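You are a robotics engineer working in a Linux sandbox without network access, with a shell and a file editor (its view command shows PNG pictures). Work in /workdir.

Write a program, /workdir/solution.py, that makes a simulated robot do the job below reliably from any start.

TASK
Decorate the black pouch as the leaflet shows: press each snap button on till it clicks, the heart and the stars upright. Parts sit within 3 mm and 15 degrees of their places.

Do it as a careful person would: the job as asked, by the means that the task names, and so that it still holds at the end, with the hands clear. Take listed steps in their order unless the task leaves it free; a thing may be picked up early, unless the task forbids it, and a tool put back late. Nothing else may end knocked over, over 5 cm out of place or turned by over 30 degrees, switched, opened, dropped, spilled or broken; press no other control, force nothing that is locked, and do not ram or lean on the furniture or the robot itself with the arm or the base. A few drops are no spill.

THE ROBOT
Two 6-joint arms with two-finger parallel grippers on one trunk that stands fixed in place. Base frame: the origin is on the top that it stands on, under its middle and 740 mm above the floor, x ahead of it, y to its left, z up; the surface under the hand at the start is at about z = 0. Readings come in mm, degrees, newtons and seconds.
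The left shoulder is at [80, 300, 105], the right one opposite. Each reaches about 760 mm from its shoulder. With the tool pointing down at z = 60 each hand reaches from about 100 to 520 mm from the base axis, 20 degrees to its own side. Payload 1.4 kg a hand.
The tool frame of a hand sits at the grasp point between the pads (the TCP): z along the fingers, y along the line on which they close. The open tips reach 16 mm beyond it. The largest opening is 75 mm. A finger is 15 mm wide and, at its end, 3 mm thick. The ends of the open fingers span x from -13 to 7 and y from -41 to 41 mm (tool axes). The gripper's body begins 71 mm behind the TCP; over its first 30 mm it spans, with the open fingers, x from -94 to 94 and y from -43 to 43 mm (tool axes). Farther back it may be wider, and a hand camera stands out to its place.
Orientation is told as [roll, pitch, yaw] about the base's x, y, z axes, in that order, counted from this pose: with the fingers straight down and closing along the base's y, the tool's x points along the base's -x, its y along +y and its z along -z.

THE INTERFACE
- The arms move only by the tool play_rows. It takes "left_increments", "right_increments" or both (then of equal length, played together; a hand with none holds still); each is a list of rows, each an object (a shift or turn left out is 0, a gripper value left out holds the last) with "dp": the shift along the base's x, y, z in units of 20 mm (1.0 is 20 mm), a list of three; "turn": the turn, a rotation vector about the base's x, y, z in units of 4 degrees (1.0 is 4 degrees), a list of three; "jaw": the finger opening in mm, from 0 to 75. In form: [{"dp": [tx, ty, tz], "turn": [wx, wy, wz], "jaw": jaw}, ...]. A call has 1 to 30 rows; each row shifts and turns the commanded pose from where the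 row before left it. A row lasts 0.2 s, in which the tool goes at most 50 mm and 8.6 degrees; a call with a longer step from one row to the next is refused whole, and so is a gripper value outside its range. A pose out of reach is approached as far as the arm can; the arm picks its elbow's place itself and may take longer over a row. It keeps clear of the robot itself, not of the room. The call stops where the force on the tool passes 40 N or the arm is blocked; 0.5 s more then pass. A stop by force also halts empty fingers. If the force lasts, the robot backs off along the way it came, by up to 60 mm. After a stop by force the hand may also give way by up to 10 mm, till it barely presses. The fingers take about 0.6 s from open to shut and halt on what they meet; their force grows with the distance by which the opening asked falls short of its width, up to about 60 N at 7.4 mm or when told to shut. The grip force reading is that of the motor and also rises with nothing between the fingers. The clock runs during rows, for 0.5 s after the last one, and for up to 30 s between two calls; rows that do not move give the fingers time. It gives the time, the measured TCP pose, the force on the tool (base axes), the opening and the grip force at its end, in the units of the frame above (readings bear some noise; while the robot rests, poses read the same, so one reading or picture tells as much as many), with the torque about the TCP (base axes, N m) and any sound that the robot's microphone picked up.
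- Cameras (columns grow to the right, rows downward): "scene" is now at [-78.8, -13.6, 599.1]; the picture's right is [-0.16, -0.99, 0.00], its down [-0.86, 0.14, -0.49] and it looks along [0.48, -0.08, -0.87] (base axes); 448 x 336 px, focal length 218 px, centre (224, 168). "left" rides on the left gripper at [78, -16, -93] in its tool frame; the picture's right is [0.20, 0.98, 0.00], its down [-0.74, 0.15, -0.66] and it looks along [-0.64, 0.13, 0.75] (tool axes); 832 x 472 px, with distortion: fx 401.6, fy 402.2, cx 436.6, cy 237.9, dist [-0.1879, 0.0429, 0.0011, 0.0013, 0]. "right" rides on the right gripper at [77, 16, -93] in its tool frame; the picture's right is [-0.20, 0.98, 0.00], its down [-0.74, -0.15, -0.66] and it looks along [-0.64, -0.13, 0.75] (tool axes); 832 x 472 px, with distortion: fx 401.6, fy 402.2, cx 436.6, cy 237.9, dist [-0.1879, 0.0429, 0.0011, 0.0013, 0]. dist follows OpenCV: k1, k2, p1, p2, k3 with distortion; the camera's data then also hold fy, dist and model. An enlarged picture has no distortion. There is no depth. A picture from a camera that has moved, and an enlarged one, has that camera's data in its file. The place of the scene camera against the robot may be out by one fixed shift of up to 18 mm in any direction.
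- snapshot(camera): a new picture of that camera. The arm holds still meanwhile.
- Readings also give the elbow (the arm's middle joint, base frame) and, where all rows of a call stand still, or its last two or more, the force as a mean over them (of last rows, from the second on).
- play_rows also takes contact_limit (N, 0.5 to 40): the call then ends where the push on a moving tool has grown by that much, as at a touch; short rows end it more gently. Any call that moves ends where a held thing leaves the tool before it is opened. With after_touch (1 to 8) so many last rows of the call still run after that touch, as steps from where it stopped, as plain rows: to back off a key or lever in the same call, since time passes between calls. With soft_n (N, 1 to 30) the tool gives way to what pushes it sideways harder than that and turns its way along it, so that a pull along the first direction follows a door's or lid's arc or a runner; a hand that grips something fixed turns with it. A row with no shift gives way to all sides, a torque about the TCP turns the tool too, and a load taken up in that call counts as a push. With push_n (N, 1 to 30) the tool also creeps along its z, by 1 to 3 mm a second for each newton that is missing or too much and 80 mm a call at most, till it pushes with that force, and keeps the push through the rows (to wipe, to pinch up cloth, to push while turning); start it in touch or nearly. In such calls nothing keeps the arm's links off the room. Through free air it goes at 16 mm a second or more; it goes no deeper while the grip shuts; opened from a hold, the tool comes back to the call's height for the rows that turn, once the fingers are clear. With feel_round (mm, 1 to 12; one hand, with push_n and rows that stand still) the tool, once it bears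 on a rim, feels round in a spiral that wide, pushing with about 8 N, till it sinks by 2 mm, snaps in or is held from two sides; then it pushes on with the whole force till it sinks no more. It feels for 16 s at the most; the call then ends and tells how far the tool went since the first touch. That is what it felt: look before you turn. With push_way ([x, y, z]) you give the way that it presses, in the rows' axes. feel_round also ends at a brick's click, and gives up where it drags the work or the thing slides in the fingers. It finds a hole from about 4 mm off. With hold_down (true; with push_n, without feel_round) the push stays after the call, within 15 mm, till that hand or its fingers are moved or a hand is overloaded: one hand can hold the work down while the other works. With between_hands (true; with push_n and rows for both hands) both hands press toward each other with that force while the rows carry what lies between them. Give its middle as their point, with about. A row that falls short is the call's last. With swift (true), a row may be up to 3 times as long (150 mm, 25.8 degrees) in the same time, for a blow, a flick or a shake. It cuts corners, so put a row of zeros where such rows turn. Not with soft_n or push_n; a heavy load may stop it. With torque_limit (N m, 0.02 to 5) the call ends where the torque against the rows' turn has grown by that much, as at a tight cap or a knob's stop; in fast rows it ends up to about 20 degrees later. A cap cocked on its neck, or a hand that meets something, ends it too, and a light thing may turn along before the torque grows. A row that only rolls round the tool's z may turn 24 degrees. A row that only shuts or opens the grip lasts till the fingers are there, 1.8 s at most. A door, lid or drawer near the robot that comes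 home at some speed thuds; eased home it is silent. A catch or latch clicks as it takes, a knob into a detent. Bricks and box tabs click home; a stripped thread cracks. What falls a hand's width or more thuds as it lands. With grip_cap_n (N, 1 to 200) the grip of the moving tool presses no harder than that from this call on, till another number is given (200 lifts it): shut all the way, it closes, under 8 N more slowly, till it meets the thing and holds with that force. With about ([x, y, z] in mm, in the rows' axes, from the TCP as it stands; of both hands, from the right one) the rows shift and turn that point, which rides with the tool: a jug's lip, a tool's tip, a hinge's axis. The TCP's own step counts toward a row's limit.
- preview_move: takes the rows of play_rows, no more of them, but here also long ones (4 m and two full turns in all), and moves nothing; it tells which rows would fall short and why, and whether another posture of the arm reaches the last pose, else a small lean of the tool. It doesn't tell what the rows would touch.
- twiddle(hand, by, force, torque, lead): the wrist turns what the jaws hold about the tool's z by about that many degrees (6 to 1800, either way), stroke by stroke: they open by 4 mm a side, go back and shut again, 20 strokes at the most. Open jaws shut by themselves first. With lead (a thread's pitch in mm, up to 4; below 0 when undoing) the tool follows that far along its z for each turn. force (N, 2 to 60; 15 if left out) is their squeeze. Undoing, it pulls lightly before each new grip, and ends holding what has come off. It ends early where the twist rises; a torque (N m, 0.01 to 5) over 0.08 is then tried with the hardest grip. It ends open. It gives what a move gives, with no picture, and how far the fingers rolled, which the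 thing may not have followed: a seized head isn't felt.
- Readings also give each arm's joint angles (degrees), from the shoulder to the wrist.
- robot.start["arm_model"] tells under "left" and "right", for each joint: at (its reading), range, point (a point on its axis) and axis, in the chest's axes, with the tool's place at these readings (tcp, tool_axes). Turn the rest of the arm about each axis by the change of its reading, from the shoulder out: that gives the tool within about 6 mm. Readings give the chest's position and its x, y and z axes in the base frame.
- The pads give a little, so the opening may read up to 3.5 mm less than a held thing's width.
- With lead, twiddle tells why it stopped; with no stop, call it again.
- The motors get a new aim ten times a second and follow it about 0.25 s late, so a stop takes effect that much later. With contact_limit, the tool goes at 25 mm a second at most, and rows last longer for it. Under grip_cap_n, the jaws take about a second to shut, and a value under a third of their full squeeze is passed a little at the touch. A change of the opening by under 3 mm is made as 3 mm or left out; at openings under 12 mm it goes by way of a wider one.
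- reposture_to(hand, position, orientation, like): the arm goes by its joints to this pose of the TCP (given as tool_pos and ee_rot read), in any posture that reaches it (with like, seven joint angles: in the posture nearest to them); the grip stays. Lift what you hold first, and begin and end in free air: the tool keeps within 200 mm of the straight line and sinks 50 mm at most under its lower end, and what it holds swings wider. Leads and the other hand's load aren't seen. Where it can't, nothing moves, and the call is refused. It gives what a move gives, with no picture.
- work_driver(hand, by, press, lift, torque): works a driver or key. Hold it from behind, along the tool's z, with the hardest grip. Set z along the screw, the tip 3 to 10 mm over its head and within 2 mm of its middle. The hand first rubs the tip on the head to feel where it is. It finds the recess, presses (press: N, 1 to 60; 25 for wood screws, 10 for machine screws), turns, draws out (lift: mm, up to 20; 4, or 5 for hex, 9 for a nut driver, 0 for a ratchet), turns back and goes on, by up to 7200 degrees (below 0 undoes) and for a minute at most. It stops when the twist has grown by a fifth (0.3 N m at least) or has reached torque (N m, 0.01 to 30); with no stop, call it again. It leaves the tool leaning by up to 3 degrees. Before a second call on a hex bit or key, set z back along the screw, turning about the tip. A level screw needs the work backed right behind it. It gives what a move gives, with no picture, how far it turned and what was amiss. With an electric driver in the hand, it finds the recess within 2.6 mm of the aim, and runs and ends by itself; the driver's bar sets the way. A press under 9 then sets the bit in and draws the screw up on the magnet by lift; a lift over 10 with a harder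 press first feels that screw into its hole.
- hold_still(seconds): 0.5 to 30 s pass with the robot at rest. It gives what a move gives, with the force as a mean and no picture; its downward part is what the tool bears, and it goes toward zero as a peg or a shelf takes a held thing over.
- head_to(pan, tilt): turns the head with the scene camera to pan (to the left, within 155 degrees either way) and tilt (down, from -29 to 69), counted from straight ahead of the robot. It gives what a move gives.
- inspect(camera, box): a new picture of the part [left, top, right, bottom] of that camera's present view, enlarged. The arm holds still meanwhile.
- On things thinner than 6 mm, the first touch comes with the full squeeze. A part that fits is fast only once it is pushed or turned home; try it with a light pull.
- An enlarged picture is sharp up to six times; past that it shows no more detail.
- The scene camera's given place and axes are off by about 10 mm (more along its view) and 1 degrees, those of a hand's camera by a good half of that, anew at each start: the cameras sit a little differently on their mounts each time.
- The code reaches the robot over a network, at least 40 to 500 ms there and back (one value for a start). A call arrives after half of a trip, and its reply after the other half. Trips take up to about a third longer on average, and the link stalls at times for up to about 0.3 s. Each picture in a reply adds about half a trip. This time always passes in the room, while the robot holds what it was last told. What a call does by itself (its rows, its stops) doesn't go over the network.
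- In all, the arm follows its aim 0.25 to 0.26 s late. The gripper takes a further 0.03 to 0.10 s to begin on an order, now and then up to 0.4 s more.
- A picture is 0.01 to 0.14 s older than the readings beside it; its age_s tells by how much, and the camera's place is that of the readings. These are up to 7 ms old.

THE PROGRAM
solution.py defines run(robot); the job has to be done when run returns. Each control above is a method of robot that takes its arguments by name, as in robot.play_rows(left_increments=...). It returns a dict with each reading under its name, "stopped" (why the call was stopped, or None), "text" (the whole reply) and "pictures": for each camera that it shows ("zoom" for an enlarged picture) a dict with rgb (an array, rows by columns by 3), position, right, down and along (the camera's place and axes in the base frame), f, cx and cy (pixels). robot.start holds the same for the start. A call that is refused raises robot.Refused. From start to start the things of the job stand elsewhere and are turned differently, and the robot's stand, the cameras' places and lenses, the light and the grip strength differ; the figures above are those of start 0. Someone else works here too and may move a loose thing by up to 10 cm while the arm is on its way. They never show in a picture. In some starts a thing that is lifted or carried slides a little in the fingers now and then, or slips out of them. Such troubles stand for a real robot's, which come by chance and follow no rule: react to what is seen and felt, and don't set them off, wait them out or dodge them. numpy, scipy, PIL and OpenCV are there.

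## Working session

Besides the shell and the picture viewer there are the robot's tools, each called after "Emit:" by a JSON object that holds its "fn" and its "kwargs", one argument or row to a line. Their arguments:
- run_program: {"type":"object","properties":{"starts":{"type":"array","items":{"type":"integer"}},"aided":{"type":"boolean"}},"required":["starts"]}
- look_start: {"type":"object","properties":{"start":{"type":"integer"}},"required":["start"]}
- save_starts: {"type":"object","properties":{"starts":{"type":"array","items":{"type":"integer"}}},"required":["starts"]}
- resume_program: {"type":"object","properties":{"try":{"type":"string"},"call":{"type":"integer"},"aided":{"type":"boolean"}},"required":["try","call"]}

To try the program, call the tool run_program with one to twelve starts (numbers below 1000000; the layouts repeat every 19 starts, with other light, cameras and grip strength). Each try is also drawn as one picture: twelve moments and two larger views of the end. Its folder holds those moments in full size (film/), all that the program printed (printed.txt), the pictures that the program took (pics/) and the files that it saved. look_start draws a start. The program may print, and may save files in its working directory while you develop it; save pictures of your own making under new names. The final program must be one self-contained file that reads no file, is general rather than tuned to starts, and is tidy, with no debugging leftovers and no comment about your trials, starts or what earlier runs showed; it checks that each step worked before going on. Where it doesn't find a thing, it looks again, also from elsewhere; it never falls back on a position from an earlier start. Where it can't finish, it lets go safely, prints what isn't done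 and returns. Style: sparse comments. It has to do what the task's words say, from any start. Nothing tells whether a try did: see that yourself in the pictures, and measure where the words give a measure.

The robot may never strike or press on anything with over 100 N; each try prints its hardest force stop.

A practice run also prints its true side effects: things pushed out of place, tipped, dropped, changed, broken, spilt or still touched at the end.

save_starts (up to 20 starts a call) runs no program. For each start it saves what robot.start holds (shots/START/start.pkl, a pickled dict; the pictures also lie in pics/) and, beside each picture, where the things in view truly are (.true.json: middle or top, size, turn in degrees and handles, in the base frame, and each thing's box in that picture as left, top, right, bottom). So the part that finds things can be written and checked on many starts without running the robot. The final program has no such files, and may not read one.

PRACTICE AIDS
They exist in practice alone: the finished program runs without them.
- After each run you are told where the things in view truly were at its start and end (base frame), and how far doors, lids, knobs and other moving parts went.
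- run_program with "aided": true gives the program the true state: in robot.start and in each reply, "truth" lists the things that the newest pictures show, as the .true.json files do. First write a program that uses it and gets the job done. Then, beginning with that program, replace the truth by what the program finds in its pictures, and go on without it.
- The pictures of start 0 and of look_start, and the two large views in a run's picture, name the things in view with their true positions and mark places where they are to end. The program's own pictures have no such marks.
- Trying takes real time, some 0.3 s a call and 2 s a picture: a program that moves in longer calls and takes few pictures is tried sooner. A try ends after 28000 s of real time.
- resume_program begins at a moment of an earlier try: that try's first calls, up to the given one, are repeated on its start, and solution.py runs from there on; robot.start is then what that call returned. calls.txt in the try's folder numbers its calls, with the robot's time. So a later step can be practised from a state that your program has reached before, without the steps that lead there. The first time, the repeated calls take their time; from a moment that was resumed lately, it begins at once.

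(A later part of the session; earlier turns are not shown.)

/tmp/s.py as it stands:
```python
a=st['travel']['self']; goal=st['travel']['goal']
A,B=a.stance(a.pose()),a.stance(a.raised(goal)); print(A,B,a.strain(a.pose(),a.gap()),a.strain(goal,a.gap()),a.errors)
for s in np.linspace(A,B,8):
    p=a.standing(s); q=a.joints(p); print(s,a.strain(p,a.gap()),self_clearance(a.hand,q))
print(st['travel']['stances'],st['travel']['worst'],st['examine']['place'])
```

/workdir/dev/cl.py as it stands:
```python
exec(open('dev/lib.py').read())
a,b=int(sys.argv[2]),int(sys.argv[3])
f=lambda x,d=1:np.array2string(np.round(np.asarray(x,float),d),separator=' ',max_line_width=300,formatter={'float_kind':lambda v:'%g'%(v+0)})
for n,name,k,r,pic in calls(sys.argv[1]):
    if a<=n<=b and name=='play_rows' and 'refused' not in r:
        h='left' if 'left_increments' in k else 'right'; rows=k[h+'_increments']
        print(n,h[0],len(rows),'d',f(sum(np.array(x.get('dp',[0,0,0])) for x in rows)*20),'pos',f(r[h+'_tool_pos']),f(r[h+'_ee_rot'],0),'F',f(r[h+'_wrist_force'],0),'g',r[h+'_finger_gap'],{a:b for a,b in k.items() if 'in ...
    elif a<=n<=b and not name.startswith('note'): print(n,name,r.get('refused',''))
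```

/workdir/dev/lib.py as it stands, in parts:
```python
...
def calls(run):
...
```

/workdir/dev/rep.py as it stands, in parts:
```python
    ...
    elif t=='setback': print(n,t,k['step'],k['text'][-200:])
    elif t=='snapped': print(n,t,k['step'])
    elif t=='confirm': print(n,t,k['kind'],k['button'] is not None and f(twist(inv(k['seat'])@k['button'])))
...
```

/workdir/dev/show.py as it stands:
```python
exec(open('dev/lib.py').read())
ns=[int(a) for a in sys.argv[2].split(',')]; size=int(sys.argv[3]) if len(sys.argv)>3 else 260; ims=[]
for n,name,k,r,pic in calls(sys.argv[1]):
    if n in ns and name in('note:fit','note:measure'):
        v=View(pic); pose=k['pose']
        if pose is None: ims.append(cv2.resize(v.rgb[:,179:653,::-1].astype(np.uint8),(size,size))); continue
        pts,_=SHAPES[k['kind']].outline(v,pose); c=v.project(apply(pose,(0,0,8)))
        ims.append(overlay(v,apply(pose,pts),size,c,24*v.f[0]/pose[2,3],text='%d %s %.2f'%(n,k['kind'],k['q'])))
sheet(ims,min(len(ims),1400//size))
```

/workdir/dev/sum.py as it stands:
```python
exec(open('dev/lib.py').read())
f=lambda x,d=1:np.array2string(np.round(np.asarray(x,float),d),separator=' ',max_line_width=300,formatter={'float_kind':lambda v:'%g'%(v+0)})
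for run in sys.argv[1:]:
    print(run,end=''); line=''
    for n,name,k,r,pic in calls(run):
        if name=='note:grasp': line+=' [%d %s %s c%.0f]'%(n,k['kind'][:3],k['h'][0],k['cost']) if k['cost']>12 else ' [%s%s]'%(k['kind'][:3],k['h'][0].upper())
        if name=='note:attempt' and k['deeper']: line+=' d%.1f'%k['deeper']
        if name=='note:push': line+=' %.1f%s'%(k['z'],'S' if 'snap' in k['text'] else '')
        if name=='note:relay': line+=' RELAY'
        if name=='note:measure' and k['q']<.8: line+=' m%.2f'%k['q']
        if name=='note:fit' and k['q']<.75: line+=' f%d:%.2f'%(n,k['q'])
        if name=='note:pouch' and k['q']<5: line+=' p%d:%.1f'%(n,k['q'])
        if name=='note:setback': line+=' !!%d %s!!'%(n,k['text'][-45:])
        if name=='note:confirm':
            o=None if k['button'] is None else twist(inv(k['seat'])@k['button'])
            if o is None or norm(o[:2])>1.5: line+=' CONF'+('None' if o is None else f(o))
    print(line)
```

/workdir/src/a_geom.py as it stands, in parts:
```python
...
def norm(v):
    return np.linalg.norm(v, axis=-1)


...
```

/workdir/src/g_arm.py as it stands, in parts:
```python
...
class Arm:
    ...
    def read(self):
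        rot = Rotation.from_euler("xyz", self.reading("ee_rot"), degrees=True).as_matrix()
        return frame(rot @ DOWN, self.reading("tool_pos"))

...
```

```bash
cd /workdir; python dev/sum.py runs/029_start{6,26,13,17,20,22,23,27,28,29} | cut -c1-900; sed -i "s/    elif t=='snapped'/    elif t=='topple': print(n,t,k['h'][0],round(k['cost'],1),f(k['button'][:3,3]),f(k['button'][:3,2],2))\n&/" dev/rep.py; python dev/rep.py runs/029_start7 60 430 measure,grasp,setback,relay,topple,fit,snapped | cut -c1-130
```

```text
runs/029_start6 [36 hea r c34] RELAY [heaL] [heaL] -3.8S [staL] -3.9S [staL] -4.6S [165 red l c76] !!172 the left hand has met something!! [177 red l c84] !!185 the left hand has met something!! [189 red l c102] !!197 the left hand has met something!! [201 red l c114] -3.7S [oraL] -5.2S [yelL] -2.8S [greL] [greL] RELAY [greL] -4.1S [teaL] p373:4.6 -4.2S p388:5.0 [bluL] -4.3S [purL] -4.6S
runs/029_start26 [35 hea r c28] RELAY [59 hea l c17] [heaL] -3.9S CONF[-0.3 1.6 -1 1.8 -0.2 -0.8] m0.45 m0.39 m0.45 m0.72 m0.78 [122 sta l c14] -3.8S m0.46 [staL] -3.8S [redL] -4.3S [oraL] -3.9S [yelL] -2.9S [291 gre r c22] RELAY [greL] [greL] -4.1S [teaL] -5.5S [bluL] [bluL] -5.2S [purL] -5.0S
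runs/029_start13 [heaR] -4.0S [staR] -4.6S [staR] -4.6S [redR] -4.5S [oraR] -4.4S [216 yel r c34] -5.1S [greR] -4.4S [teaR] -4.9S [bluR] -3.1S [purR] -5.2S
runs/029_start17 [heaR] -5.4S [staL] -5.3S [staR] -4.4S [redR] -4.1S [oraR] -5.8S [yelR] -4.4S [greR] -5.8S [teaR] -4.7S [bluR] -4.6S [341 pur r c13] [346 pur r c17] !!351 the right arm fell short of a pose!! [358 pur r c18] [363 pur r c29] !!368 the right arm fell short of a pose!! [375 pur l c25] RELAY [399 pur r c14] [404 pur r c13] -5.5S
runs/029_start20 [heaL] [heaL] -4.2S [staL] [staL] -3.5S CONF[-0.5 2.3 0.9 0.3 0.7 1.2] [staL] -3.9S [redL] -5.7S [184 ora l c14] [oraL] -3.4S [yelL] -4.8S [greL] -4.6S [teaL] -3.5S [321 blu r c14] -4.3S [purL] -5.6S
runs/029_start22 [35 hea r c18] RELAY [heaL] [heaL] -2.6S [staL] -4.8S m0.45 [129 sta l c14] [134 sta l c16] RELAY [staL] -4.8S [redL] -4.8S [oraR] -1.5 -6.1S [yelL] -3.7S [greL] -5.0S [teaL] -4.0S [bluL] [bluL] -3.2S [purL] -4.1S
runs/029_start23 [heaL] -4.0S m0.44 [staL] -4.4S !!95 ld button snapped in before or after the push!! [staL] -4.7S [redL] -5.0S [oraL] -5.2S [yelL] -4.9S [greL] [greL] -4.1S [338 tea l c24] -4.0S [bluL] -5.1S [purL] -5.3S
runs/029_start27 [heaL] -4.4S [staR] -3.9S m0.45 [staR] -4.3S [redL] -3.4S [179 ora r c16] -3.5S [yelL] [yelL] -3.7S [greL] [greL] -5.4S [teaL] -5.1S [bluL] -4.2S [361 pur l c12] -3.7S
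runs/029_start28 [heaR] -5.1S [staR] -4.5S [staL] -4.5S [redL] -4.7S [oraL] [oraL] -3.6S [yelL] -3.8S [greL] -5.3S [teaL] -2.6 -3.6 d-2.8 -4.1S [bluR] -4.2S [purL] -4.1S
runs/029_start29 [28 hea r c20] -3.7S [staR] -6.0S m0.44 [staL] -4.7S [redL] -4.5S [oraR] [oraR] -5.5S [219 yel l c16] -4.2S [greR] -4.1S [teaR] [teaR] -5.3S [bluR] -3.3S [purL] -4.0 -6.6S
62 measure l heart 0.93 ('[158.2 6.3 2.6]', 11)
62 grasp l 7.8 tilt 9 q [-82 16 111 59 1 -98]
65 fit 0.93 d [2.5 1.4 0.7] [-6.1 6.1 0.3] at [9.2 -0.1 35.5] gap 40.0
67 fit 0.93 d [0.7 1.3 -1] [0.2 0.7 0.5] at [8.5 0 10.6] gap 40.0
69 fit 0.93 d [-0.3 0 -0.3] [0 0.2 0] at [6.5 0.8 12.3] gap 40.0
73 fit 0.98 d [0.4 -1.6 -0.7] [4 -0.7 0.9] at [6.9 0.1 9.7] gap 26.2
79 fit 0.97 d [-0.2 0.1 0.2] [-0.5 -0.5 0.1] at [6.8 0.1 9.9] gap 26.2
82 fit 0.98 d [0.2 0 -0.2] [-0.2 0.5 0.1] at [6.9 0.1 9.7] gap 26.2
87 snapped 0
92 fit 0.86 d [-0.3 0 0.4] [0.9 -2 0.5] at [4.8 -1.7 25.7] gap 34.2
96 measure l star 0.49 ('[410.2 79.5 -8.5]', 2)
99 measure l star 0.79 ('[275.7 263.6 18.4]', 88)
102 measure l star 0.89 ('[277.5 262.5 16.9]', 89)
105 measure l star 0.87 ('[277.2 264.5 17.4]', 91)
105 topple l 0.0 [276.2 279.6 17.2] [0.07 -1 -0.02]
113 measure l star 0.69 ('[278.4 283.8 2.8]', 23)
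116 measure l star 0.79 ('[280 278.3 7.4]', 26)
116 grasp l 13.7 tilt 18 q [-8 -7 134 45 -1 -19]
119 fit 0.39 d [-10 4.8 11.2] [-3.2 -1.8 1.9] at [-13.7 4.6 41.5] gap 40.0
119 setback 1 the star button doesn't lie as it did
123 measure l star 0.64 ('[281.6 281.3 5.7]', 20)
126 measure l star 0.75 ('[278 281 6.6]', 3)
129 measure l star 0.75 ('[273.9 289.5 17]', 101)
129 grasp l 1.9 tilt 0 q [-3 2 126 51 3 22]
132 fit 0.56 d [-3.9 -2 2.7] [7.6 -5.6 7.4] at [3.9 -1.6 34] gap 40.0
132 setback 1 the star button doesn't lie as it did
136 measure l star 0.64 ('[281.3 279.9 6]', 20)
139 measure l star 0.76 ('[277.8 280.1 7.7]', 4)
142 measure l star 0.75 ('[278.9 273.6 13.3]', 79)
142 grasp l 14.4 tilt 0 q [-15 -2 130 49 2 -39]
145 fit 0.32 d [4.1 11.2 3.2] [-1.7 -8.1 -2.3] at [11.4 11.1 34.5] gap 40.0
145 setback 1 the star button doesn't lie as it did
149 measure l star 0.63 ('[281.9 281.2 4.5]', 20)
152 measure l star 0.81 ('[280.7 277.9 8.2]', 28)
152 grasp l 44.1 tilt 18 q [-8 -10 136 43 0 -18]
155 fit 0.37 d [-0.9 1.5 4.6] [-2.5 -0.7 2.3] at [-5.4 1.6 34.9] gap 40.0
155 setback 1 the star button doesn't lie as it did
159 measure l star 0.64 ('[281.3 281 5.3]', 20)
162 measure l star 0.74 ('[278.5 278.6 9.9]', 12)
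165 measure l star 0.74 ('[278.8 273.7 13.5]', 78)
165 grasp l 43.5 tilt 18 q [-4 -27 149 30 4 21]
168 fit 0.31 d [0.7 8 0.2] [4.3 6 4.6] at [6.7 7.3 31] gap 40.0
168 setback 1 the star button doesn't lie as it did
172 measure l star 0.61 ('[276.8 277.8 13.2]', 18)
175 measure l star 0.8 ('[280.2 278.1 8.2]', 28)
175 grasp l 69.0 tilt 9 q [10 -36 158 37 -6 110]
178 fit 0.7 d [-3.7 -3.8 4.3] [4.2 -11.1 -0.5] at [-3.3 -2.4 36.6] gap 40.0
181 fit 0.63 d [-9.1 2.2 9.7] [5.7 -7.7 3.2] at [-8.7 4.1 26.4] gap 40.0
182 STOP None
182 setback 1 the left arm fell short of a pose
187 measure l star 0.64 ('[281.4 279.9 5.2]', 20)
190 measure l star 0.77 ('[277.7 280.5 6.7]', 3)
190 grasp r 47.3 tilt 35 q [72 60 42 41 -11 -13]
195 measure r star 0.67 ('[291.1 318.3 -8.9]', 24)
195 setback 1 the star button isn't where it was
198 measure r star 0.66 ('[290.9 317.4 -7.9]', 23)
203 measure r star 0.41 ('[404.7 86.9 0]', 2)
206 measure r star 0.94 ('[177.9 96.9 1.5]', 1)
206 grasp r 21.3 tilt 27 q [74 18 109 25 -3 -8]
209 fit 0.97 d [2.5 -1.5 -3.5] [0.3 1.9 -0.1] at [3.1 -2.4 31.8] gap 39.7
212 fit 0.99 d [-0.1 -1.4 0] [0.1 0 0.2] at [-0.1 -1.5 14.2] gap 39.7
218 fit 0.92 d [-2 0.5 2.6] [-1 -1.4 0.1] at [-1 0.1 15.7] gap 25.4
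224 fit 0.9 d [0 0.1 -0.1] [-0.4 -0.5 -0.2] at [-0.9 0.1 15.6] gap 25.4
237 snapped 1
243 fit 0.89 d [1.6 0.4 -1.9] [-1.4 0.1 -1.1] at [-0.8 1.4 33.3] gap 34.4
249 measure l star 0.64 ('[280.4 282.5 -0.4]', 20)
252 measure l star 0.79 ('[279.7 277.2 10.5]', 26)
252 grasp l 4.2 tilt 18 q [-8 -7 134 46 -1 -18]
255 fit 0.39 d [-4.9 4 11.2] [-2 0.8 3.8] at [-9.7 3.8 39.4] gap 40.0
255 setback 2 the star button doesn't lie as it did
259 measure l star 0.64 ('[281 280.5 5.3]', 20)
262 measure l star 0.78 ('[277.3 280.4 6.6]', 3)
262 grasp l 1.7 tilt 0 q [2 -5 132 50 2 53]
265 fit 0.58 d [-12 2.2 21.2] [-2.8 -1.6 -1.1] at [-15.7 2.4 52.3] gap 40.0
265 setback 2 the star button doesn't lie as it did
269 measure l star 0.62 ('[275.7 277.5 12.9]', 18)
272 measure l star 0.78 ('[277.6 280.3 5.6]', 2)
272 grasp l 17.3 tilt 18 q [20 -2 135 51 -17 70]
275 fit 0.83 d [-9.1 1.2 14.3] [-3.3 0.3 -4.7] at [-5.7 -0.2 47.1] gap 40.0
278 fit 0.9 d [7.8 2.5 -7.7] [-9.3 2.6 -7.7] at [-1.1 3 24.6] gap 40.0
278 setback 2 the left hand has met something
284 measure l star 0.64 ('[276.3 276 12.7]', 18)
287 measure l star 0.81 ('[280.3 275.6 8.6]', 29)
287 grasp l 41.2 tilt 18 q [5 -6 133 44 -13 3]
290 fit 0.37 d [5.4 -0.9 -11.9] [4.9 0.2 -5.3] at [10 -1.4 19.5] gap 40.0
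290 setback 2 the star button doesn't lie as it did
294 measure l star 0.64 ('[281.2 278 4.8]', 20)
297 measure l star 0.8 ('[280.3 275.6 8.5]', 29)
297 grasp l 55.6 tilt 18 q [-25 -15 142 39 14 -36]
300 fit 0.4 d [-0.2 3.6 6.9] [-1.1 -0.5 0.6] at [2.7 3.6 40.4] gap 40.0
300 setback 2 the star button doesn't lie as it did
304 measure l star 0.64 ('[281.3 278.4 4.1]', 20)
307 measure l star 0.81 ('[280.5 275.5 8.3]', 29)
307 grasp l 69.3 tilt 18 q [-10 -11 137 42 1 -17]
310 fit 0.39 d [1.9 1 2.4] [-1.8 -0.5 1.4] at [-2.5 1.1 32.1] gap 40.0
310 setback 2 the star button doesn't lie as it did
314 measure l star 0.64 ('[281.5 278.6 4.5]', 20)
317 measure l star 0.81 ('[280.4 275.3 7.4]', 29)
317 grasp l 78.7 tilt 9 q [9 -36 158 36 -6 110]
320 fit 0.72 d [-4 -3.4 6.5] [5.2 -11.3 0.1] at [-6.1 -2.2 40.6] gap 40.0
322 STOP None
322 setback 2 the left arm fell short of a pose
329 measure r star 0.69 ('[287.2 313.8 -9.6]', 23)
329 grasp l 87.6 tilt 9 q [4 -6 137 47 14 85]
334 measure l star 0.59 ('[277.9 277.2 9.1]', 21)
337 measure l star 0.63 ('[276.3 276 12.5]', 18)
340 measure l star 0.81 ('[281.9 275.3 3.1]', 33)
340 grasp l 87.4 tilt 9 q [-4 -21 146 35 -15 -53]
343 fit 0.27 d [4.2 12.5 3.5] [-1.4 -0.9 4.1] at [10.7 12.2 33.8] gap 40.0
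343 setback 2 the star button doesn't lie as it did
348 measure l star 0.62 ('[279.9 281.5 -3.1]', 21)
351 measure l star 0.67 ('[279.2 275.9 6.1]', 20)
354 measure l star 0.75 ('[281.4 275.2 5]', 34)
357 measure l star 0.65 ('[272.9 290.5 18.4]', 84)
360 measure l star 0.76 ('[273.7 287.9 16.5]', 101)
360 topple l 0.0 [278.5 271.8 13.4] [-0.28 0.94 0.19]
369 measure r star 0.85 ('[279.8 275.3 2.2]', 15)
369 grasp r 37.5 tilt 27 q [70 51 61 27 -9 -21]
372 fit 0.86 d [-0.3 -0.5 -1.7] [-7.2 -1.1 -1.3] at [-0.8 -1.1 38.2] gap 40.4
376 fit 0.67 d [0.7 -1.2 -0.3] [1.5 0.3 0.7] at [3 -3.2 22.1] gap 40.4
380 fit 0.71 d [1.5 1 -0.6] [-0.8 0.4 -0.1] at [3.3 0.4 20.4] gap 40.4
383 fit 0.82 d [0.9 0 -1] [-0.6 0.9 -0.3] at [1.3 0.8 19.9] gap 40.4
391 setback 2 the fingers didn't shut on the star button
396 measure r star 0.81 ('[282.1 280.2 2.7]', 5)
396 grasp r 75.1 tilt 35 q [68 56 53 32 2 1]
399 fit 0.88 d [1.1 -3.1 -2.5] [2.1 0.9 0.9] at [-0.7 -3.9 28.9] gap 40.0
399 setback 2 the star button doesn't lie as it did
405 measure r star 0.76 ('[280.6 275.3 4.4]', 3)
405 grasp r 65.7 tilt 35 q [69 57 49 36 0 0]
409 fit 0.83 d [-1.3 -1 1.8] [0.1 -0.7 0.3] at [-2.5 -1.6 34.7] gap 40.0
409 setback 2 the star button doesn't lie as it did
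415 measure r star 0.74 ('[280.2 275.5 5.2]', 3)
415 grasp r 84.0 tilt 35 q [69 57 49 36 0 0]
418 fit 0.84 d [-0.7 -1.8 2.7] [0.1 -0.7 0.4] at [-0.3 -1.7 36.8] gap 40.0
418 setback 2 the star button doesn't lie as it did
```

```bash
cd /workdir && python dev/show.py runs/029_start7 99,102,105,113,116,119,123,126,129,132,275,369,372,399 && python - <<'E'
exec(open('/workdir/dev/lib.py').read())
last=None
for n,name,k,r,pic in calls('runs/029_start7'):
    for t in r.get('truth') or []:
        if 'star' in t['name'] and norm(np.array(t['centre'][:2])-(275,295))<60:
            s=str({a:b for a,b in t.items() if a in('centre','turn','tilt','yaw','size','turned')})
            if s!=last: print(n,s); last=s
print(t.keys())
E
```

```text
1 {'centre': [272.0, 295.0, 12.0], 'size': [27.0, 26.0, 13.0], 'yaw': 5.0, 'tilt': 90}
109 {'centre': [271.0, 303.0, 11.0], 'size': [27.0, 26.0, 13.0], 'yaw': 70.0, 'tilt': 46}
276 {'centre': [272.0, 301.0, 11.0], 'size': [27.0, 26.0, 13.0], 'yaw': 70.0, 'tilt': 46}
279 {'centre': [272.0, 301.0, 11.0], 'size': [27.0, 26.0, 13.0], 'yaw': 70.0, 'tilt': 44}
363 {'centre': [277.0, 292.0, 7.0], 'size': [27.0, 26.0, 13.0], 'yaw': 70.0, 'tilt': 17}
364 {'centre': [277.0, 292.0, 7.0], 'size': [27.0, 26.0, 13.0], 'yaw': 70.0, 'tilt': 19}
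387 {'centre': [281.0, 299.0, 7.0], 'size': [27.0, 26.0, 13.0], 'yaw': 88.0, 'tilt': 15}
388 {'centre': [281.0, 300.0, 7.0], 'size': [27.0, 26.0, 13.0], 'yaw': 88.0, 'tilt': 5}
dict_keys(['name', 'centre', 'size', 'yaw', 'tilt', 'foot_top_z'])
```

View /workdir/pics/a.png

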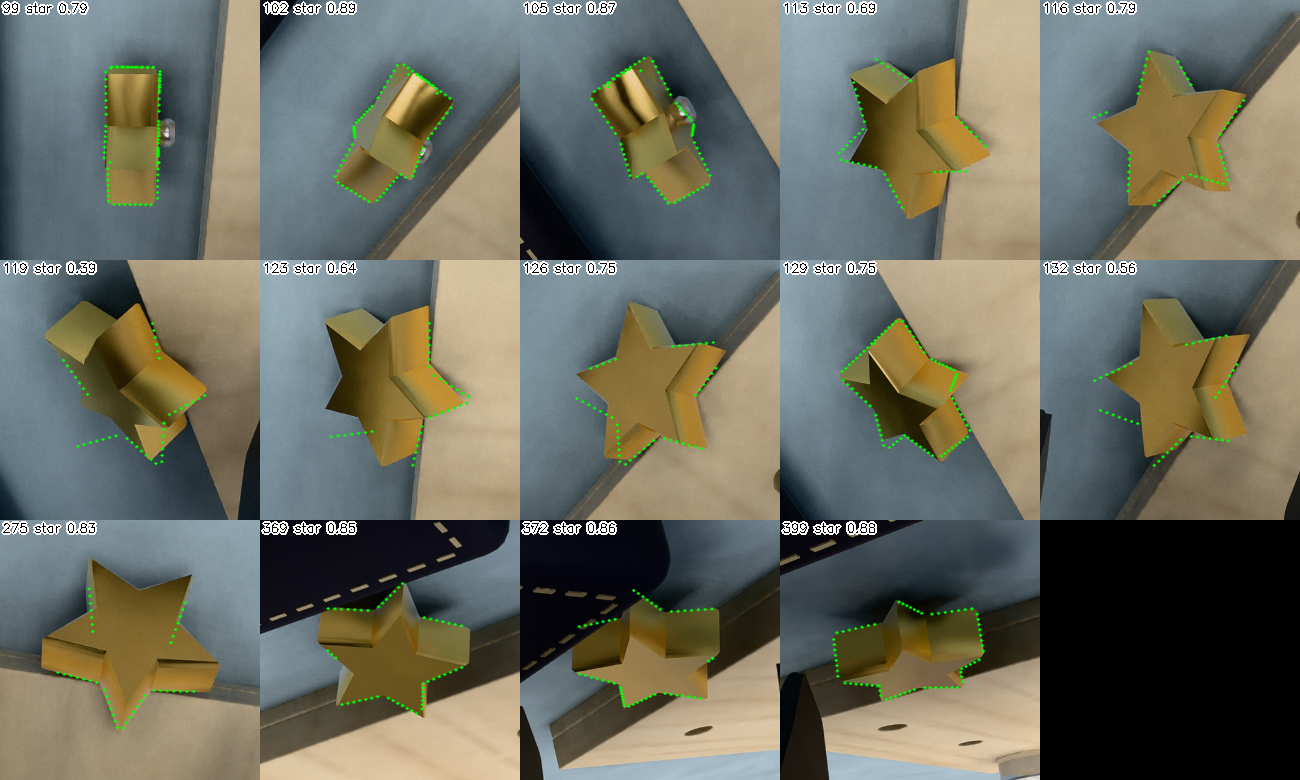

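```bash
cd /workdir && python dev/rep.py runs/029_start25 30 100 measure,grasp,setback,relay,topple | cut -c1-130; python dev/cl.py runs/029_start25 44 64 | cut -c1-150; python - <<'E'
exec(open('/workdir/dev/lib.py').read())
last=None
for n,name,k,r,pic in calls('runs/029_start25'):
    for t in r.get('truth') or []:
        if 'heart' in t['name']:
            s=str({a:b for a,b in t.items() if a in('centre','tilt','yaw')})
            if s!=last: print(n,s); last=s
E
cat dev/pic.py
```

```text
36 measure r heart 0.93 ('[473 -152.6 -3.6]', 11)
36 grasp r 35.1 tilt 18 q [19 21 107 24 1 -2]
48 relay heart r cost -1.1 lean 19 -> 0 [190 10 0]
59 measure r heart 0.72 ('[190.3 7.5 1.2]', 21)
62 measure r heart 0.95 ('[188.3 7.8 1.1]', 16)
62 grasp l 6.7 tilt 18 q [-74 17 110 52 -2 -70]
68 measure l heart 0.94 ('[192 5.1 5.9]', 18)
68 grasp l 5.1 tilt 18 q [-75 19 106 56 0 -67]
80 STOP stopped in row 6 (left hand): the held thing left the tool; the commanded pose is now the measured one
80 setback 0 the left arm stopped: stopped in row 6 (left hand): the held thing left the tool; the commanded pose is now the measu
90 measure l heart 0.0 False
100 measure l heart 0.0 False
44 inspect 
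45 r 1 d [0.1 -0.4 0] pos [454.2 -142.3 19] [1 -37 19] F [-2 0 0] g 40.0    
46 r 2 d [0 0 0] pos [455 -142.1 18.6] [2 -37 19] F [-1 0 0] g 26.2    
47 r 3 d [-0.1 -0.1 14.1] pos [453.9 -142.6 28.3] [2 -36 19] F [0 0 -1] g 26.2    
48 inspect 
49 r 7 d [-0.4 -0.2 40.2] pos [454 -143.1 67.9] [2 -36 19] F [0 0 0] g 26.2    
50 r 15 d [-286.1 159.1 -0.6] pos [169.3 17.9 71.1] [2 -19 36] F [1 1 0] g 26.2    
51 inspect 
52 r 7 d [-1.7 -1.7 -38.3] pos [167.8 16.3 37.1] [2 -19 36] F [0 0 0] g 26.2    
53 r 8 d [0 0 0] pos [167.4 15.7 24.4] [2 -19 36] F [0 0 3] g 26.2 {'push_n': 2, 'push_way': [0, 0, -1]}   
54 r 2 d [0 0 0] pos [167 15 23] [2 -18 36] F [-1 -2 2] g 34.2    
55 r 3 d [-5.5 -3.9 19] pos [161.7 10.1 35.2] [2 -18 36] F [-1 0 -2] g 34.2    
56 r 6 d [-0.1 -0.4 32.1] pos [161.6 10.5 66.9] [2 -18 36] F [0 0 0] g 34.2    
57 r 9 d [15.6 19.4 -0.3] pos [176.6 30.6 70.8] [2 -1 67] F [-1 -1 0] g 75.0    
58 snapshot 
59 inspect 
60 r 9 d [-7.1 -0.9 -4.7] pos [170.4 29.3 63.7] [2 -1 102] F [0 0 0] g 75.0    
61 snapshot 
62 inspect 
63 r 30 d [-67.4 -551.9 48.8] pos [103 -523.7 113.8] [2 -1 -73] F [2 -3 1] g 75.0    
64 r 11 d [-155.4 69.8 15.6] pos [-53.3 -453 131.1] [2 -1 -130] F [-1 -2 1] g 75.0    
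1 {'centre': [463.0, -141.0, 7.0], 'yaw': 111.0, 'tilt': 18}
47 {'centre': [462.0, -142.0, 16.0], 'yaw': 111.0, 'tilt': 18}
49 {'centre': [462.0, -142.0, 56.0], 'yaw': 111.0, 'tilt': 18}
50 {'centre': [178.0, 17.0, 53.0], 'yaw': 128.0, 'tilt': 1}
52 {'centre': [176.0, 15.0, 19.0], 'yaw': 128.0, 'tilt': 1}
53 {'centre': [176.0, 14.0, 7.0], 'yaw': 128.0, 'tilt': 1}
54 {'centre': [174.0, 12.0, 7.0], 'yaw': 128.0, 'tilt': 18}
77 {'centre': [173.0, 14.0, 19.0], 'yaw': 128.0, 'tilt': 18}
79 {'centre': [173.0, 14.0, 51.0], 'yaw': 128.0, 'tilt': 18}
80 {'centre': [150.0, -17.0, 7.0], 'yaw': 76.0, 'tilt': 180}
exec(open('dev/lib.py').read())
want=[int(x) for x in sys.argv[2].split(',')]; W=int(sys.argv[3]) if len(sys.argv)>3 else 640; ims=[]
for n,name,k,r,pic in calls(sys.argv[1]):
    if n in want and r.get('pictures'):
        im=cv2.resize(np.asarray(pic['rgb'])[...,::-1].astype(np.uint8),(W,W*472//832),interpolation=cv2.INTER_AREA); cv2.putText(im,str(n),(4,18),0,.6,(0,0,255),2); ims.append(im)
sheet(ims,min(len(ims),int(sys.argv[4]) if len(sys.argv)>4 else 2))
```

```bash
cd /workdir && python dev/cl.py runs/029_start25 78 92 | cut -c1-150; python dev/pic.py runs/029_start25 83,85,87,89 832 2
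```

```text
78 inspect 
79 l 6 d [0 -0.1 32.7] pos [172.3 17.1 64.2] [-2 -1 -140] F [0 0 -1] g 26.2    
80 l 23 d [179.7 74.9 -1.1] pos [210.1 31.5 66.9] [2 -1 -111] F [0 -1 0] g 0.0  stopped in row 6 (left hand): the held thing left the tool;   
81 l 2 d [0 0 0] pos [210.2 31.5 66.8] [2 -1 -111] F [0 0 1] g 0.0    
82 l 11 d [5.1 -11.7 -1] pos [215.4 19.9 66.2] [0 2 -59] F [-1 2 -1] g 75.0    
83 snapshot 
84 l 9 d [4.3 4.5 -0.7] pos [220.2 24.6 64] [1 2 -24] F [0 -1 0] g 75.0    
85 snapshot 
86 l 14 d [-11.2 -5.5 1.6] pos [208.5 19.4 67.4] [-1 2 -94] F [0 2 -1] g 75.0    
87 snapshot 
88 l 24 d [-46.2 327.2 -1] pos [164.4 347.1 65.8] [1 14 50] F [-1 1 1] g 75.0    
89 snapshot 
90 inspect 
91 l 15 d [-217.1 88 60] pos [-52.1 434.3 124.7] [0 2 131] F [1 0 -1] g 75.0    
92 head_to 
```

View /workdir/pics/a.png

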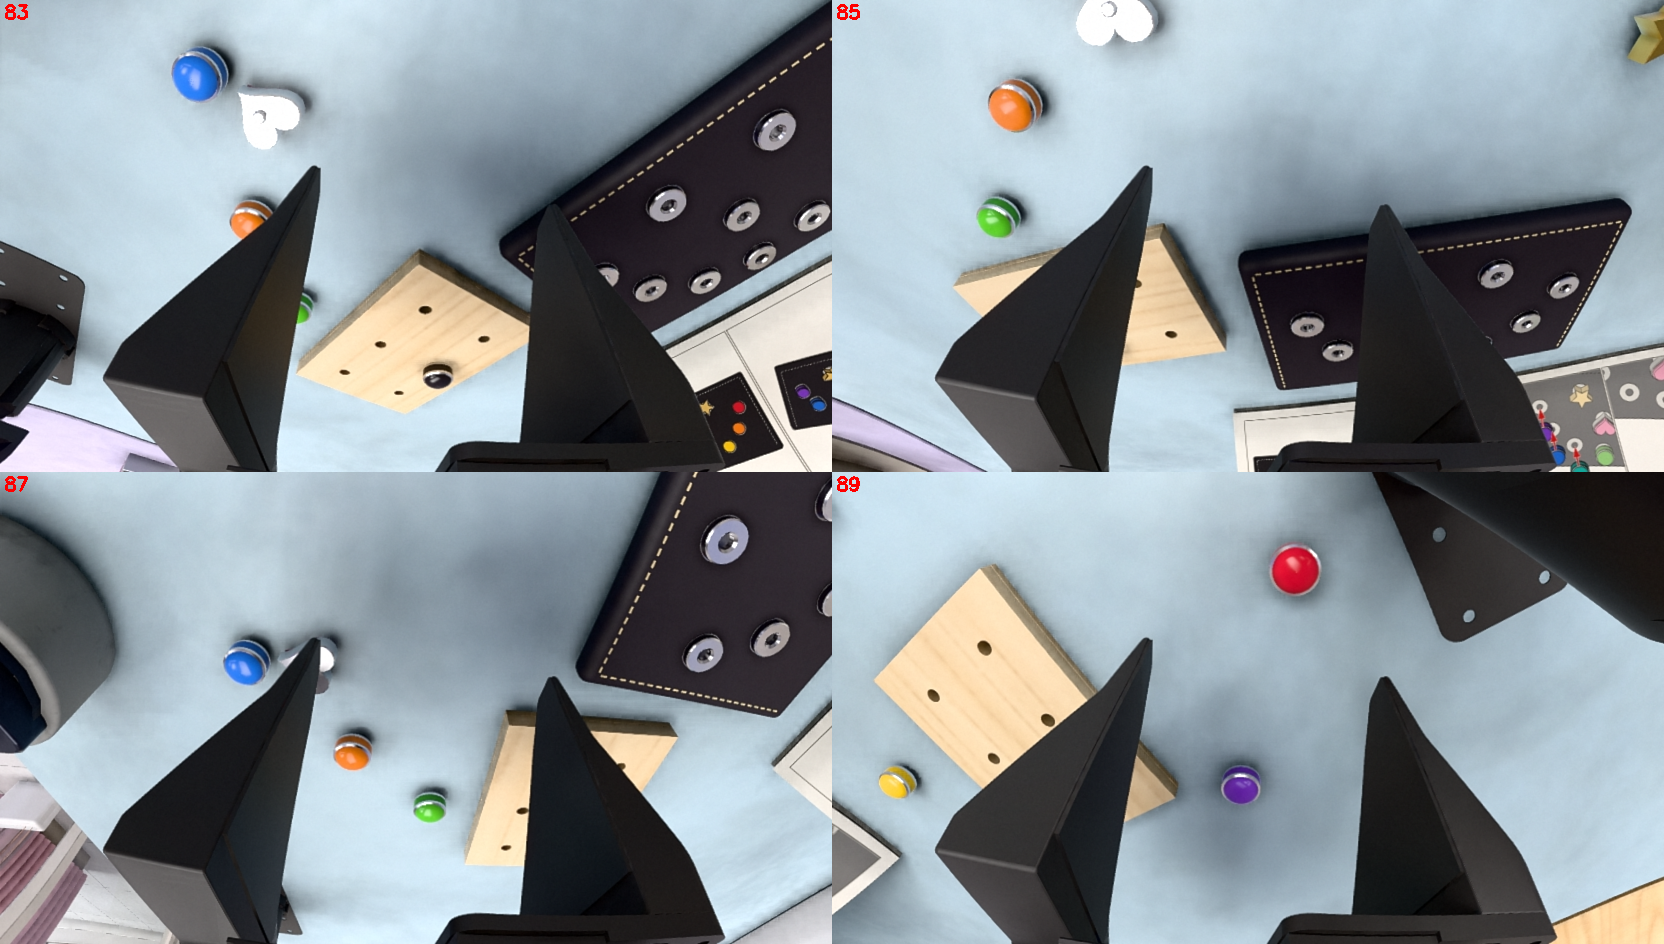

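```bash
cd /workdir && python dev/cl.py runs/029_start6 166 173 | cut -c1-150;python dev/rep.py runs/029_start6 165 215 | cut -c1-130; echo; python dev/rep.py runs/029_start26 370 430 aimed,push,confirm,fit | cut -c1-130; python - <<'E'
exec(open('/workdir/dev/lib.py').read())
last=None
for n,name,k,r,pic in calls('runs/029_start26'):
    for t in r.get('truth') or []:
        if 'round' in t['name'] and norm(np.array(t['centre'][:2])-(316,98))<12:
            s=str({a:b for a,b in t.items() if a in('centre','tilt','yaw')})
            if s!=last: print(n,s); last=s
E
```

```text
166 l 7 d [1.2 -15.3 -2.7] pos [164.2 343.3 68.4] [0 30 38] F [-1 0 -1] g 32.7    
167 l 8 d [-16.1 -7.5 -25.1] pos [148 336.3 44.7] [1 30 37] F [1 1 1] g 32.7    
168 inspect 
169 l 7 d [-7.2 -5.4 -17.7] pos [144.1 332.5 30.8] [1 29 38] F [4 2 2] g 32.7    
170 l 7 d [-2.6 -1.3 -3] pos [144.4 332.4 31.1] [1 28 38] F [2 0 0] g 32.7    
171 l 2 d [3.7 2.8 9.3] pos [143.7 333.4 39.3] [1 29 38] F [0 0 -1] g 32.7    
172 inspect 
173 l 3 d [7.5 5.5 17.7] pos [151.8 339.4 57.1] [0 29 37] F [2 1 -1] g 32.7    
165 measure l red 0.94 ('[127.1 335.5 4]', 1)
165 grasp l 75.8 tilt 27 q [33 3 139 66 -2 2]
168 fit 1.0 d [-0.1 0.4 0.3] [0 -0.9 0] at [-2.6 -0.1 31.9] gap 32.7
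172 fit 1.0 d [-0.3 0.3 0.3] [-0.7 -0.4 -0.4] at [-4.7 -0.1 25.1] gap 32.7
172 setback 3 the left hand has met something
177 measure l red 0.94 ('[128.1 335.3 3.3]', 1)
177 grasp l 84.3 tilt 27 q [33 2 139 66 -2 2]
180 fit 1.0 d [-0.4 0.3 0] [-0.1 -0.9 0] at [-1.4 0.2 31.8] gap 32.7
185 fit 1.0 d [0.1 0.8 -0.2] [-0.3 -0.7 -0.2] at [-5.1 -1 34.9] gap 32.7
185 setback 3 the left hand has met something
189 measure l red 0.94 ('[128.2 335 2.9]', 1)
189 grasp l 101.9 tilt 27 q [33 2 139 66 -2 2]
192 fit 1.0 d [0.2 0.4 0.1] [0 -0.8 0] at [-1.9 1 31.1] gap 33.2
197 fit 1.0 d [-0.1 1 0] [-0.6 -0.5 -0.3] at [-5.3 0 33] gap 33.2
197 setback 3 the left hand has met something
201 measure l red 0.95 ('[128.2 334.2 2.2]', 1)
201 grasp l 113.6 tilt 9 q [40 -21 148 62 -3 13]
204 fit 1.0 d [-1 0.9 2.1] [-2.1 -1.5 -0.3] at [-1.3 1 32] gap 32.7
206 fit 1.0 d [-0.1 -0.4 0.1] [-0.3 0.1 0] at [-0.1 -0.5 12.7] gap 32.7
208 shut [-0.2 -0.6 0.4] 18.4
210 fit 1.0 d [-0.1 -0.4 0.1] [1.3 -0.1 0.2] at [-0.3 -0.1 12.4] gap 18.4
215 pouch l 8.3 [331 90.2 -1.5 -0.2 0.8 -95]

371 aimed [-0.08 0.84 0.88]
372 push 14 -5.5 [3 -1 12] SNAP
378 fit 1.0 d [0.1 0 -0.4] [0 -0.6 0] at [-2.4 -0.3 22.7] gap 27.4
378 confirm teal [-0.2 0 0.4 0 -0.6 0]
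395 fit 0.99 d [-0.5 1.2 0.6] [0.1 -0.4 -0.1] at [1.5 1.3 32.7] gap 32.7
397 fit 0.97 d [-2 1.3 3.7] [-0.7 4.5 0.4] at [0.7 1 16.9] gap 32.7
399 fit 0.91 d [0.7 -1.5 0.3] [-0.5 1.2 0.2] at [2.8 -1.9 14.3] gap 32.7
405 fit 0.84 d [-0.7 2 0.2] [-4.9 1.3 2.6] at [4 1.6 13.5] gap 18.5
412 fit 0.97 d [2.1 -1.5 -4.3] [2.8 -3.7 -1] at [6.5 0.5 8.9] gap 18.5
422 aimed [-1.2 0.76 -1.6]
423 push 14 -5.2 [-2 0 13] SNAP
429 fit 1.0 d [0 0.1 -1.9] [-0.2 -1.6 0.2] at [4.6 -3.4 21.9] gap 27.4
429 confirm blue [-0.4 0.7 1.7 -1.1 -1.2 0]
407 {'centre': [313.0, 96.0, 57.0], 'yaw': -177.0, 'tilt': 6}
408 {'centre': [314.0, 101.0, 52.0], 'yaw': -175.0, 'tilt': 6}
409 {'centre': [312.0, 99.0, 46.0], 'yaw': -176.0, 'tilt': 5}
410 {'centre': [313.0, 100.0, 49.0], 'yaw': -176.0, 'tilt': 5}
413 {'centre': [317.0, 98.0, 29.0], 'yaw': -176.0, 'tilt': 1}
414 {'centre': [319.0, 99.0, 31.0], 'yaw': -176.0, 'tilt': 1}
415 {'centre': [318.0, 99.0, 30.0], 'yaw': -176.0, 'tilt': 1}
416 {'centre': [318.0, 98.0, 30.0], 'yaw': -176.0, 'tilt': 1}
417 {'centre': [317.0, 98.0, 29.0], 'yaw': -176.0, 'tilt': 1}
418 {'centre': [317.0, 99.0, 30.0], 'yaw': -176.0, 'tilt': 1}
419 {'centre': [317.0, 99.0, 29.0], 'yaw': -176.0, 'tilt': 1}
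423 {'centre': [318.0, 99.0, 22.0], 'yaw': -176.0, 'tilt': 2}
425 {'centre': [318.0, 99.0, 24.0], 'yaw': -176.0, 'tilt': 2}
426 {'centre': [318.0, 99.0, 24.0], 'yaw': -176.0, 'tilt': 0}
427 {'centre': [318.0, 99.0, 24.0], 'yaw': 162.0, 'tilt': 0}
455 {'centre': [316.0, 98.0, 24.0], 'yaw': 162.0, 'tilt': 0}
```

```bash
cd /workdir; ls; wc -l src/*; ls runs | tail -5; cat dev/build.py; cat dev/e12.py; cat dev/ed.py
```

```text
dev
pics
runs
shots
solution.py
src
src_bak7
start0
   259 src/a_geom.py
    68 src/c_finger.py
   286 src/d_button.py
   167 src/e_pouch.py
   145 src/f_room.py
   350 src/g_arm.py
   108 src/h_plan.py
   742 src/i_job.py
  2125 total
029_start27
029_start28
029_start29
029_start6
029_start7
"python dev/build.py [experiment]  ->  solution.py; without an experiment the notes are stripped"
import glob,sys,re,ast,builtins,symtable
s=''.join(open(f).read() for f in sorted(glob.glob('src/[a-w]_*.py')))
if len(sys.argv)>1: s+=open('dev/dbg.py').read()+open('dev/%s.py'%sys.argv[1]).read()
else: s=''.join(l for l in s.splitlines(True) if not l.lstrip().startswith('note('))
open('solution.py','w').write(s)
G={}; exec(compile(s,'solution.py','exec'),G)
def walk(t):
    for y in t.get_symbols():
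        if y.is_global() and y.is_referenced() and y.get_name() not in G and not hasattr(builtins,y.get_name()): print('undefined',y.get_name(),'in',t.get_name())
    for c in t.get_children(): walk(c)
walk(symtable.symtable(s,'s','exec'))
T=ast.parse(s); defined={n.name for n in ast.walk(T) if isinstance(n,ast.FunctionDef)}|{n.attr for n in ast.walk(T) if isinstance(n,ast.Attribute) and isinstance(n.ctx,ast.Store)}
for n in ast.walk(T):
    if isinstance(n,ast.Attribute) and isinstance(n.value,ast.Name) and n.value.id in('self','arm','other','view','room') and n.attr not in defined|{'SIZE','likeness','place'}: print('attr?',n.attr,n.lineno)
if len(sys.argv)==1:
    for name in sorted(defined|{k for k in G if k.isupper()}):
        if len(re.findall(r'\b%s\b'%name,s))<2 and name not in('run',): print('unused',name)
print(len(s.splitlines()),'lines')
TROUBLES=(Exception,)
_run=run
def run(robot):
    robot=Spy(robot)
    try: _run(robot)
    finally:
        dump(); print('setbacks',[(k['step'],k['text'][-70:]) for n,k,r in LOG if n=='note:setback'][:12])
def sub(f,a,b,cnt=1):
    f={'a':'a_geom','c':'c_finger','d':'d_button','e':'e_pouch','f':'f_room','g':'g_arm','h':'h_plan','i':'i_job'}[f]; f='/workdir/src/%s.py'%f
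    s=open(f).read(); assert s.count(a)>=1,(f,a); assert cnt!=1 or s.count(a)==1,(f,a,s.count(a)); open(f,'w').write(s.replace(a,b))
```

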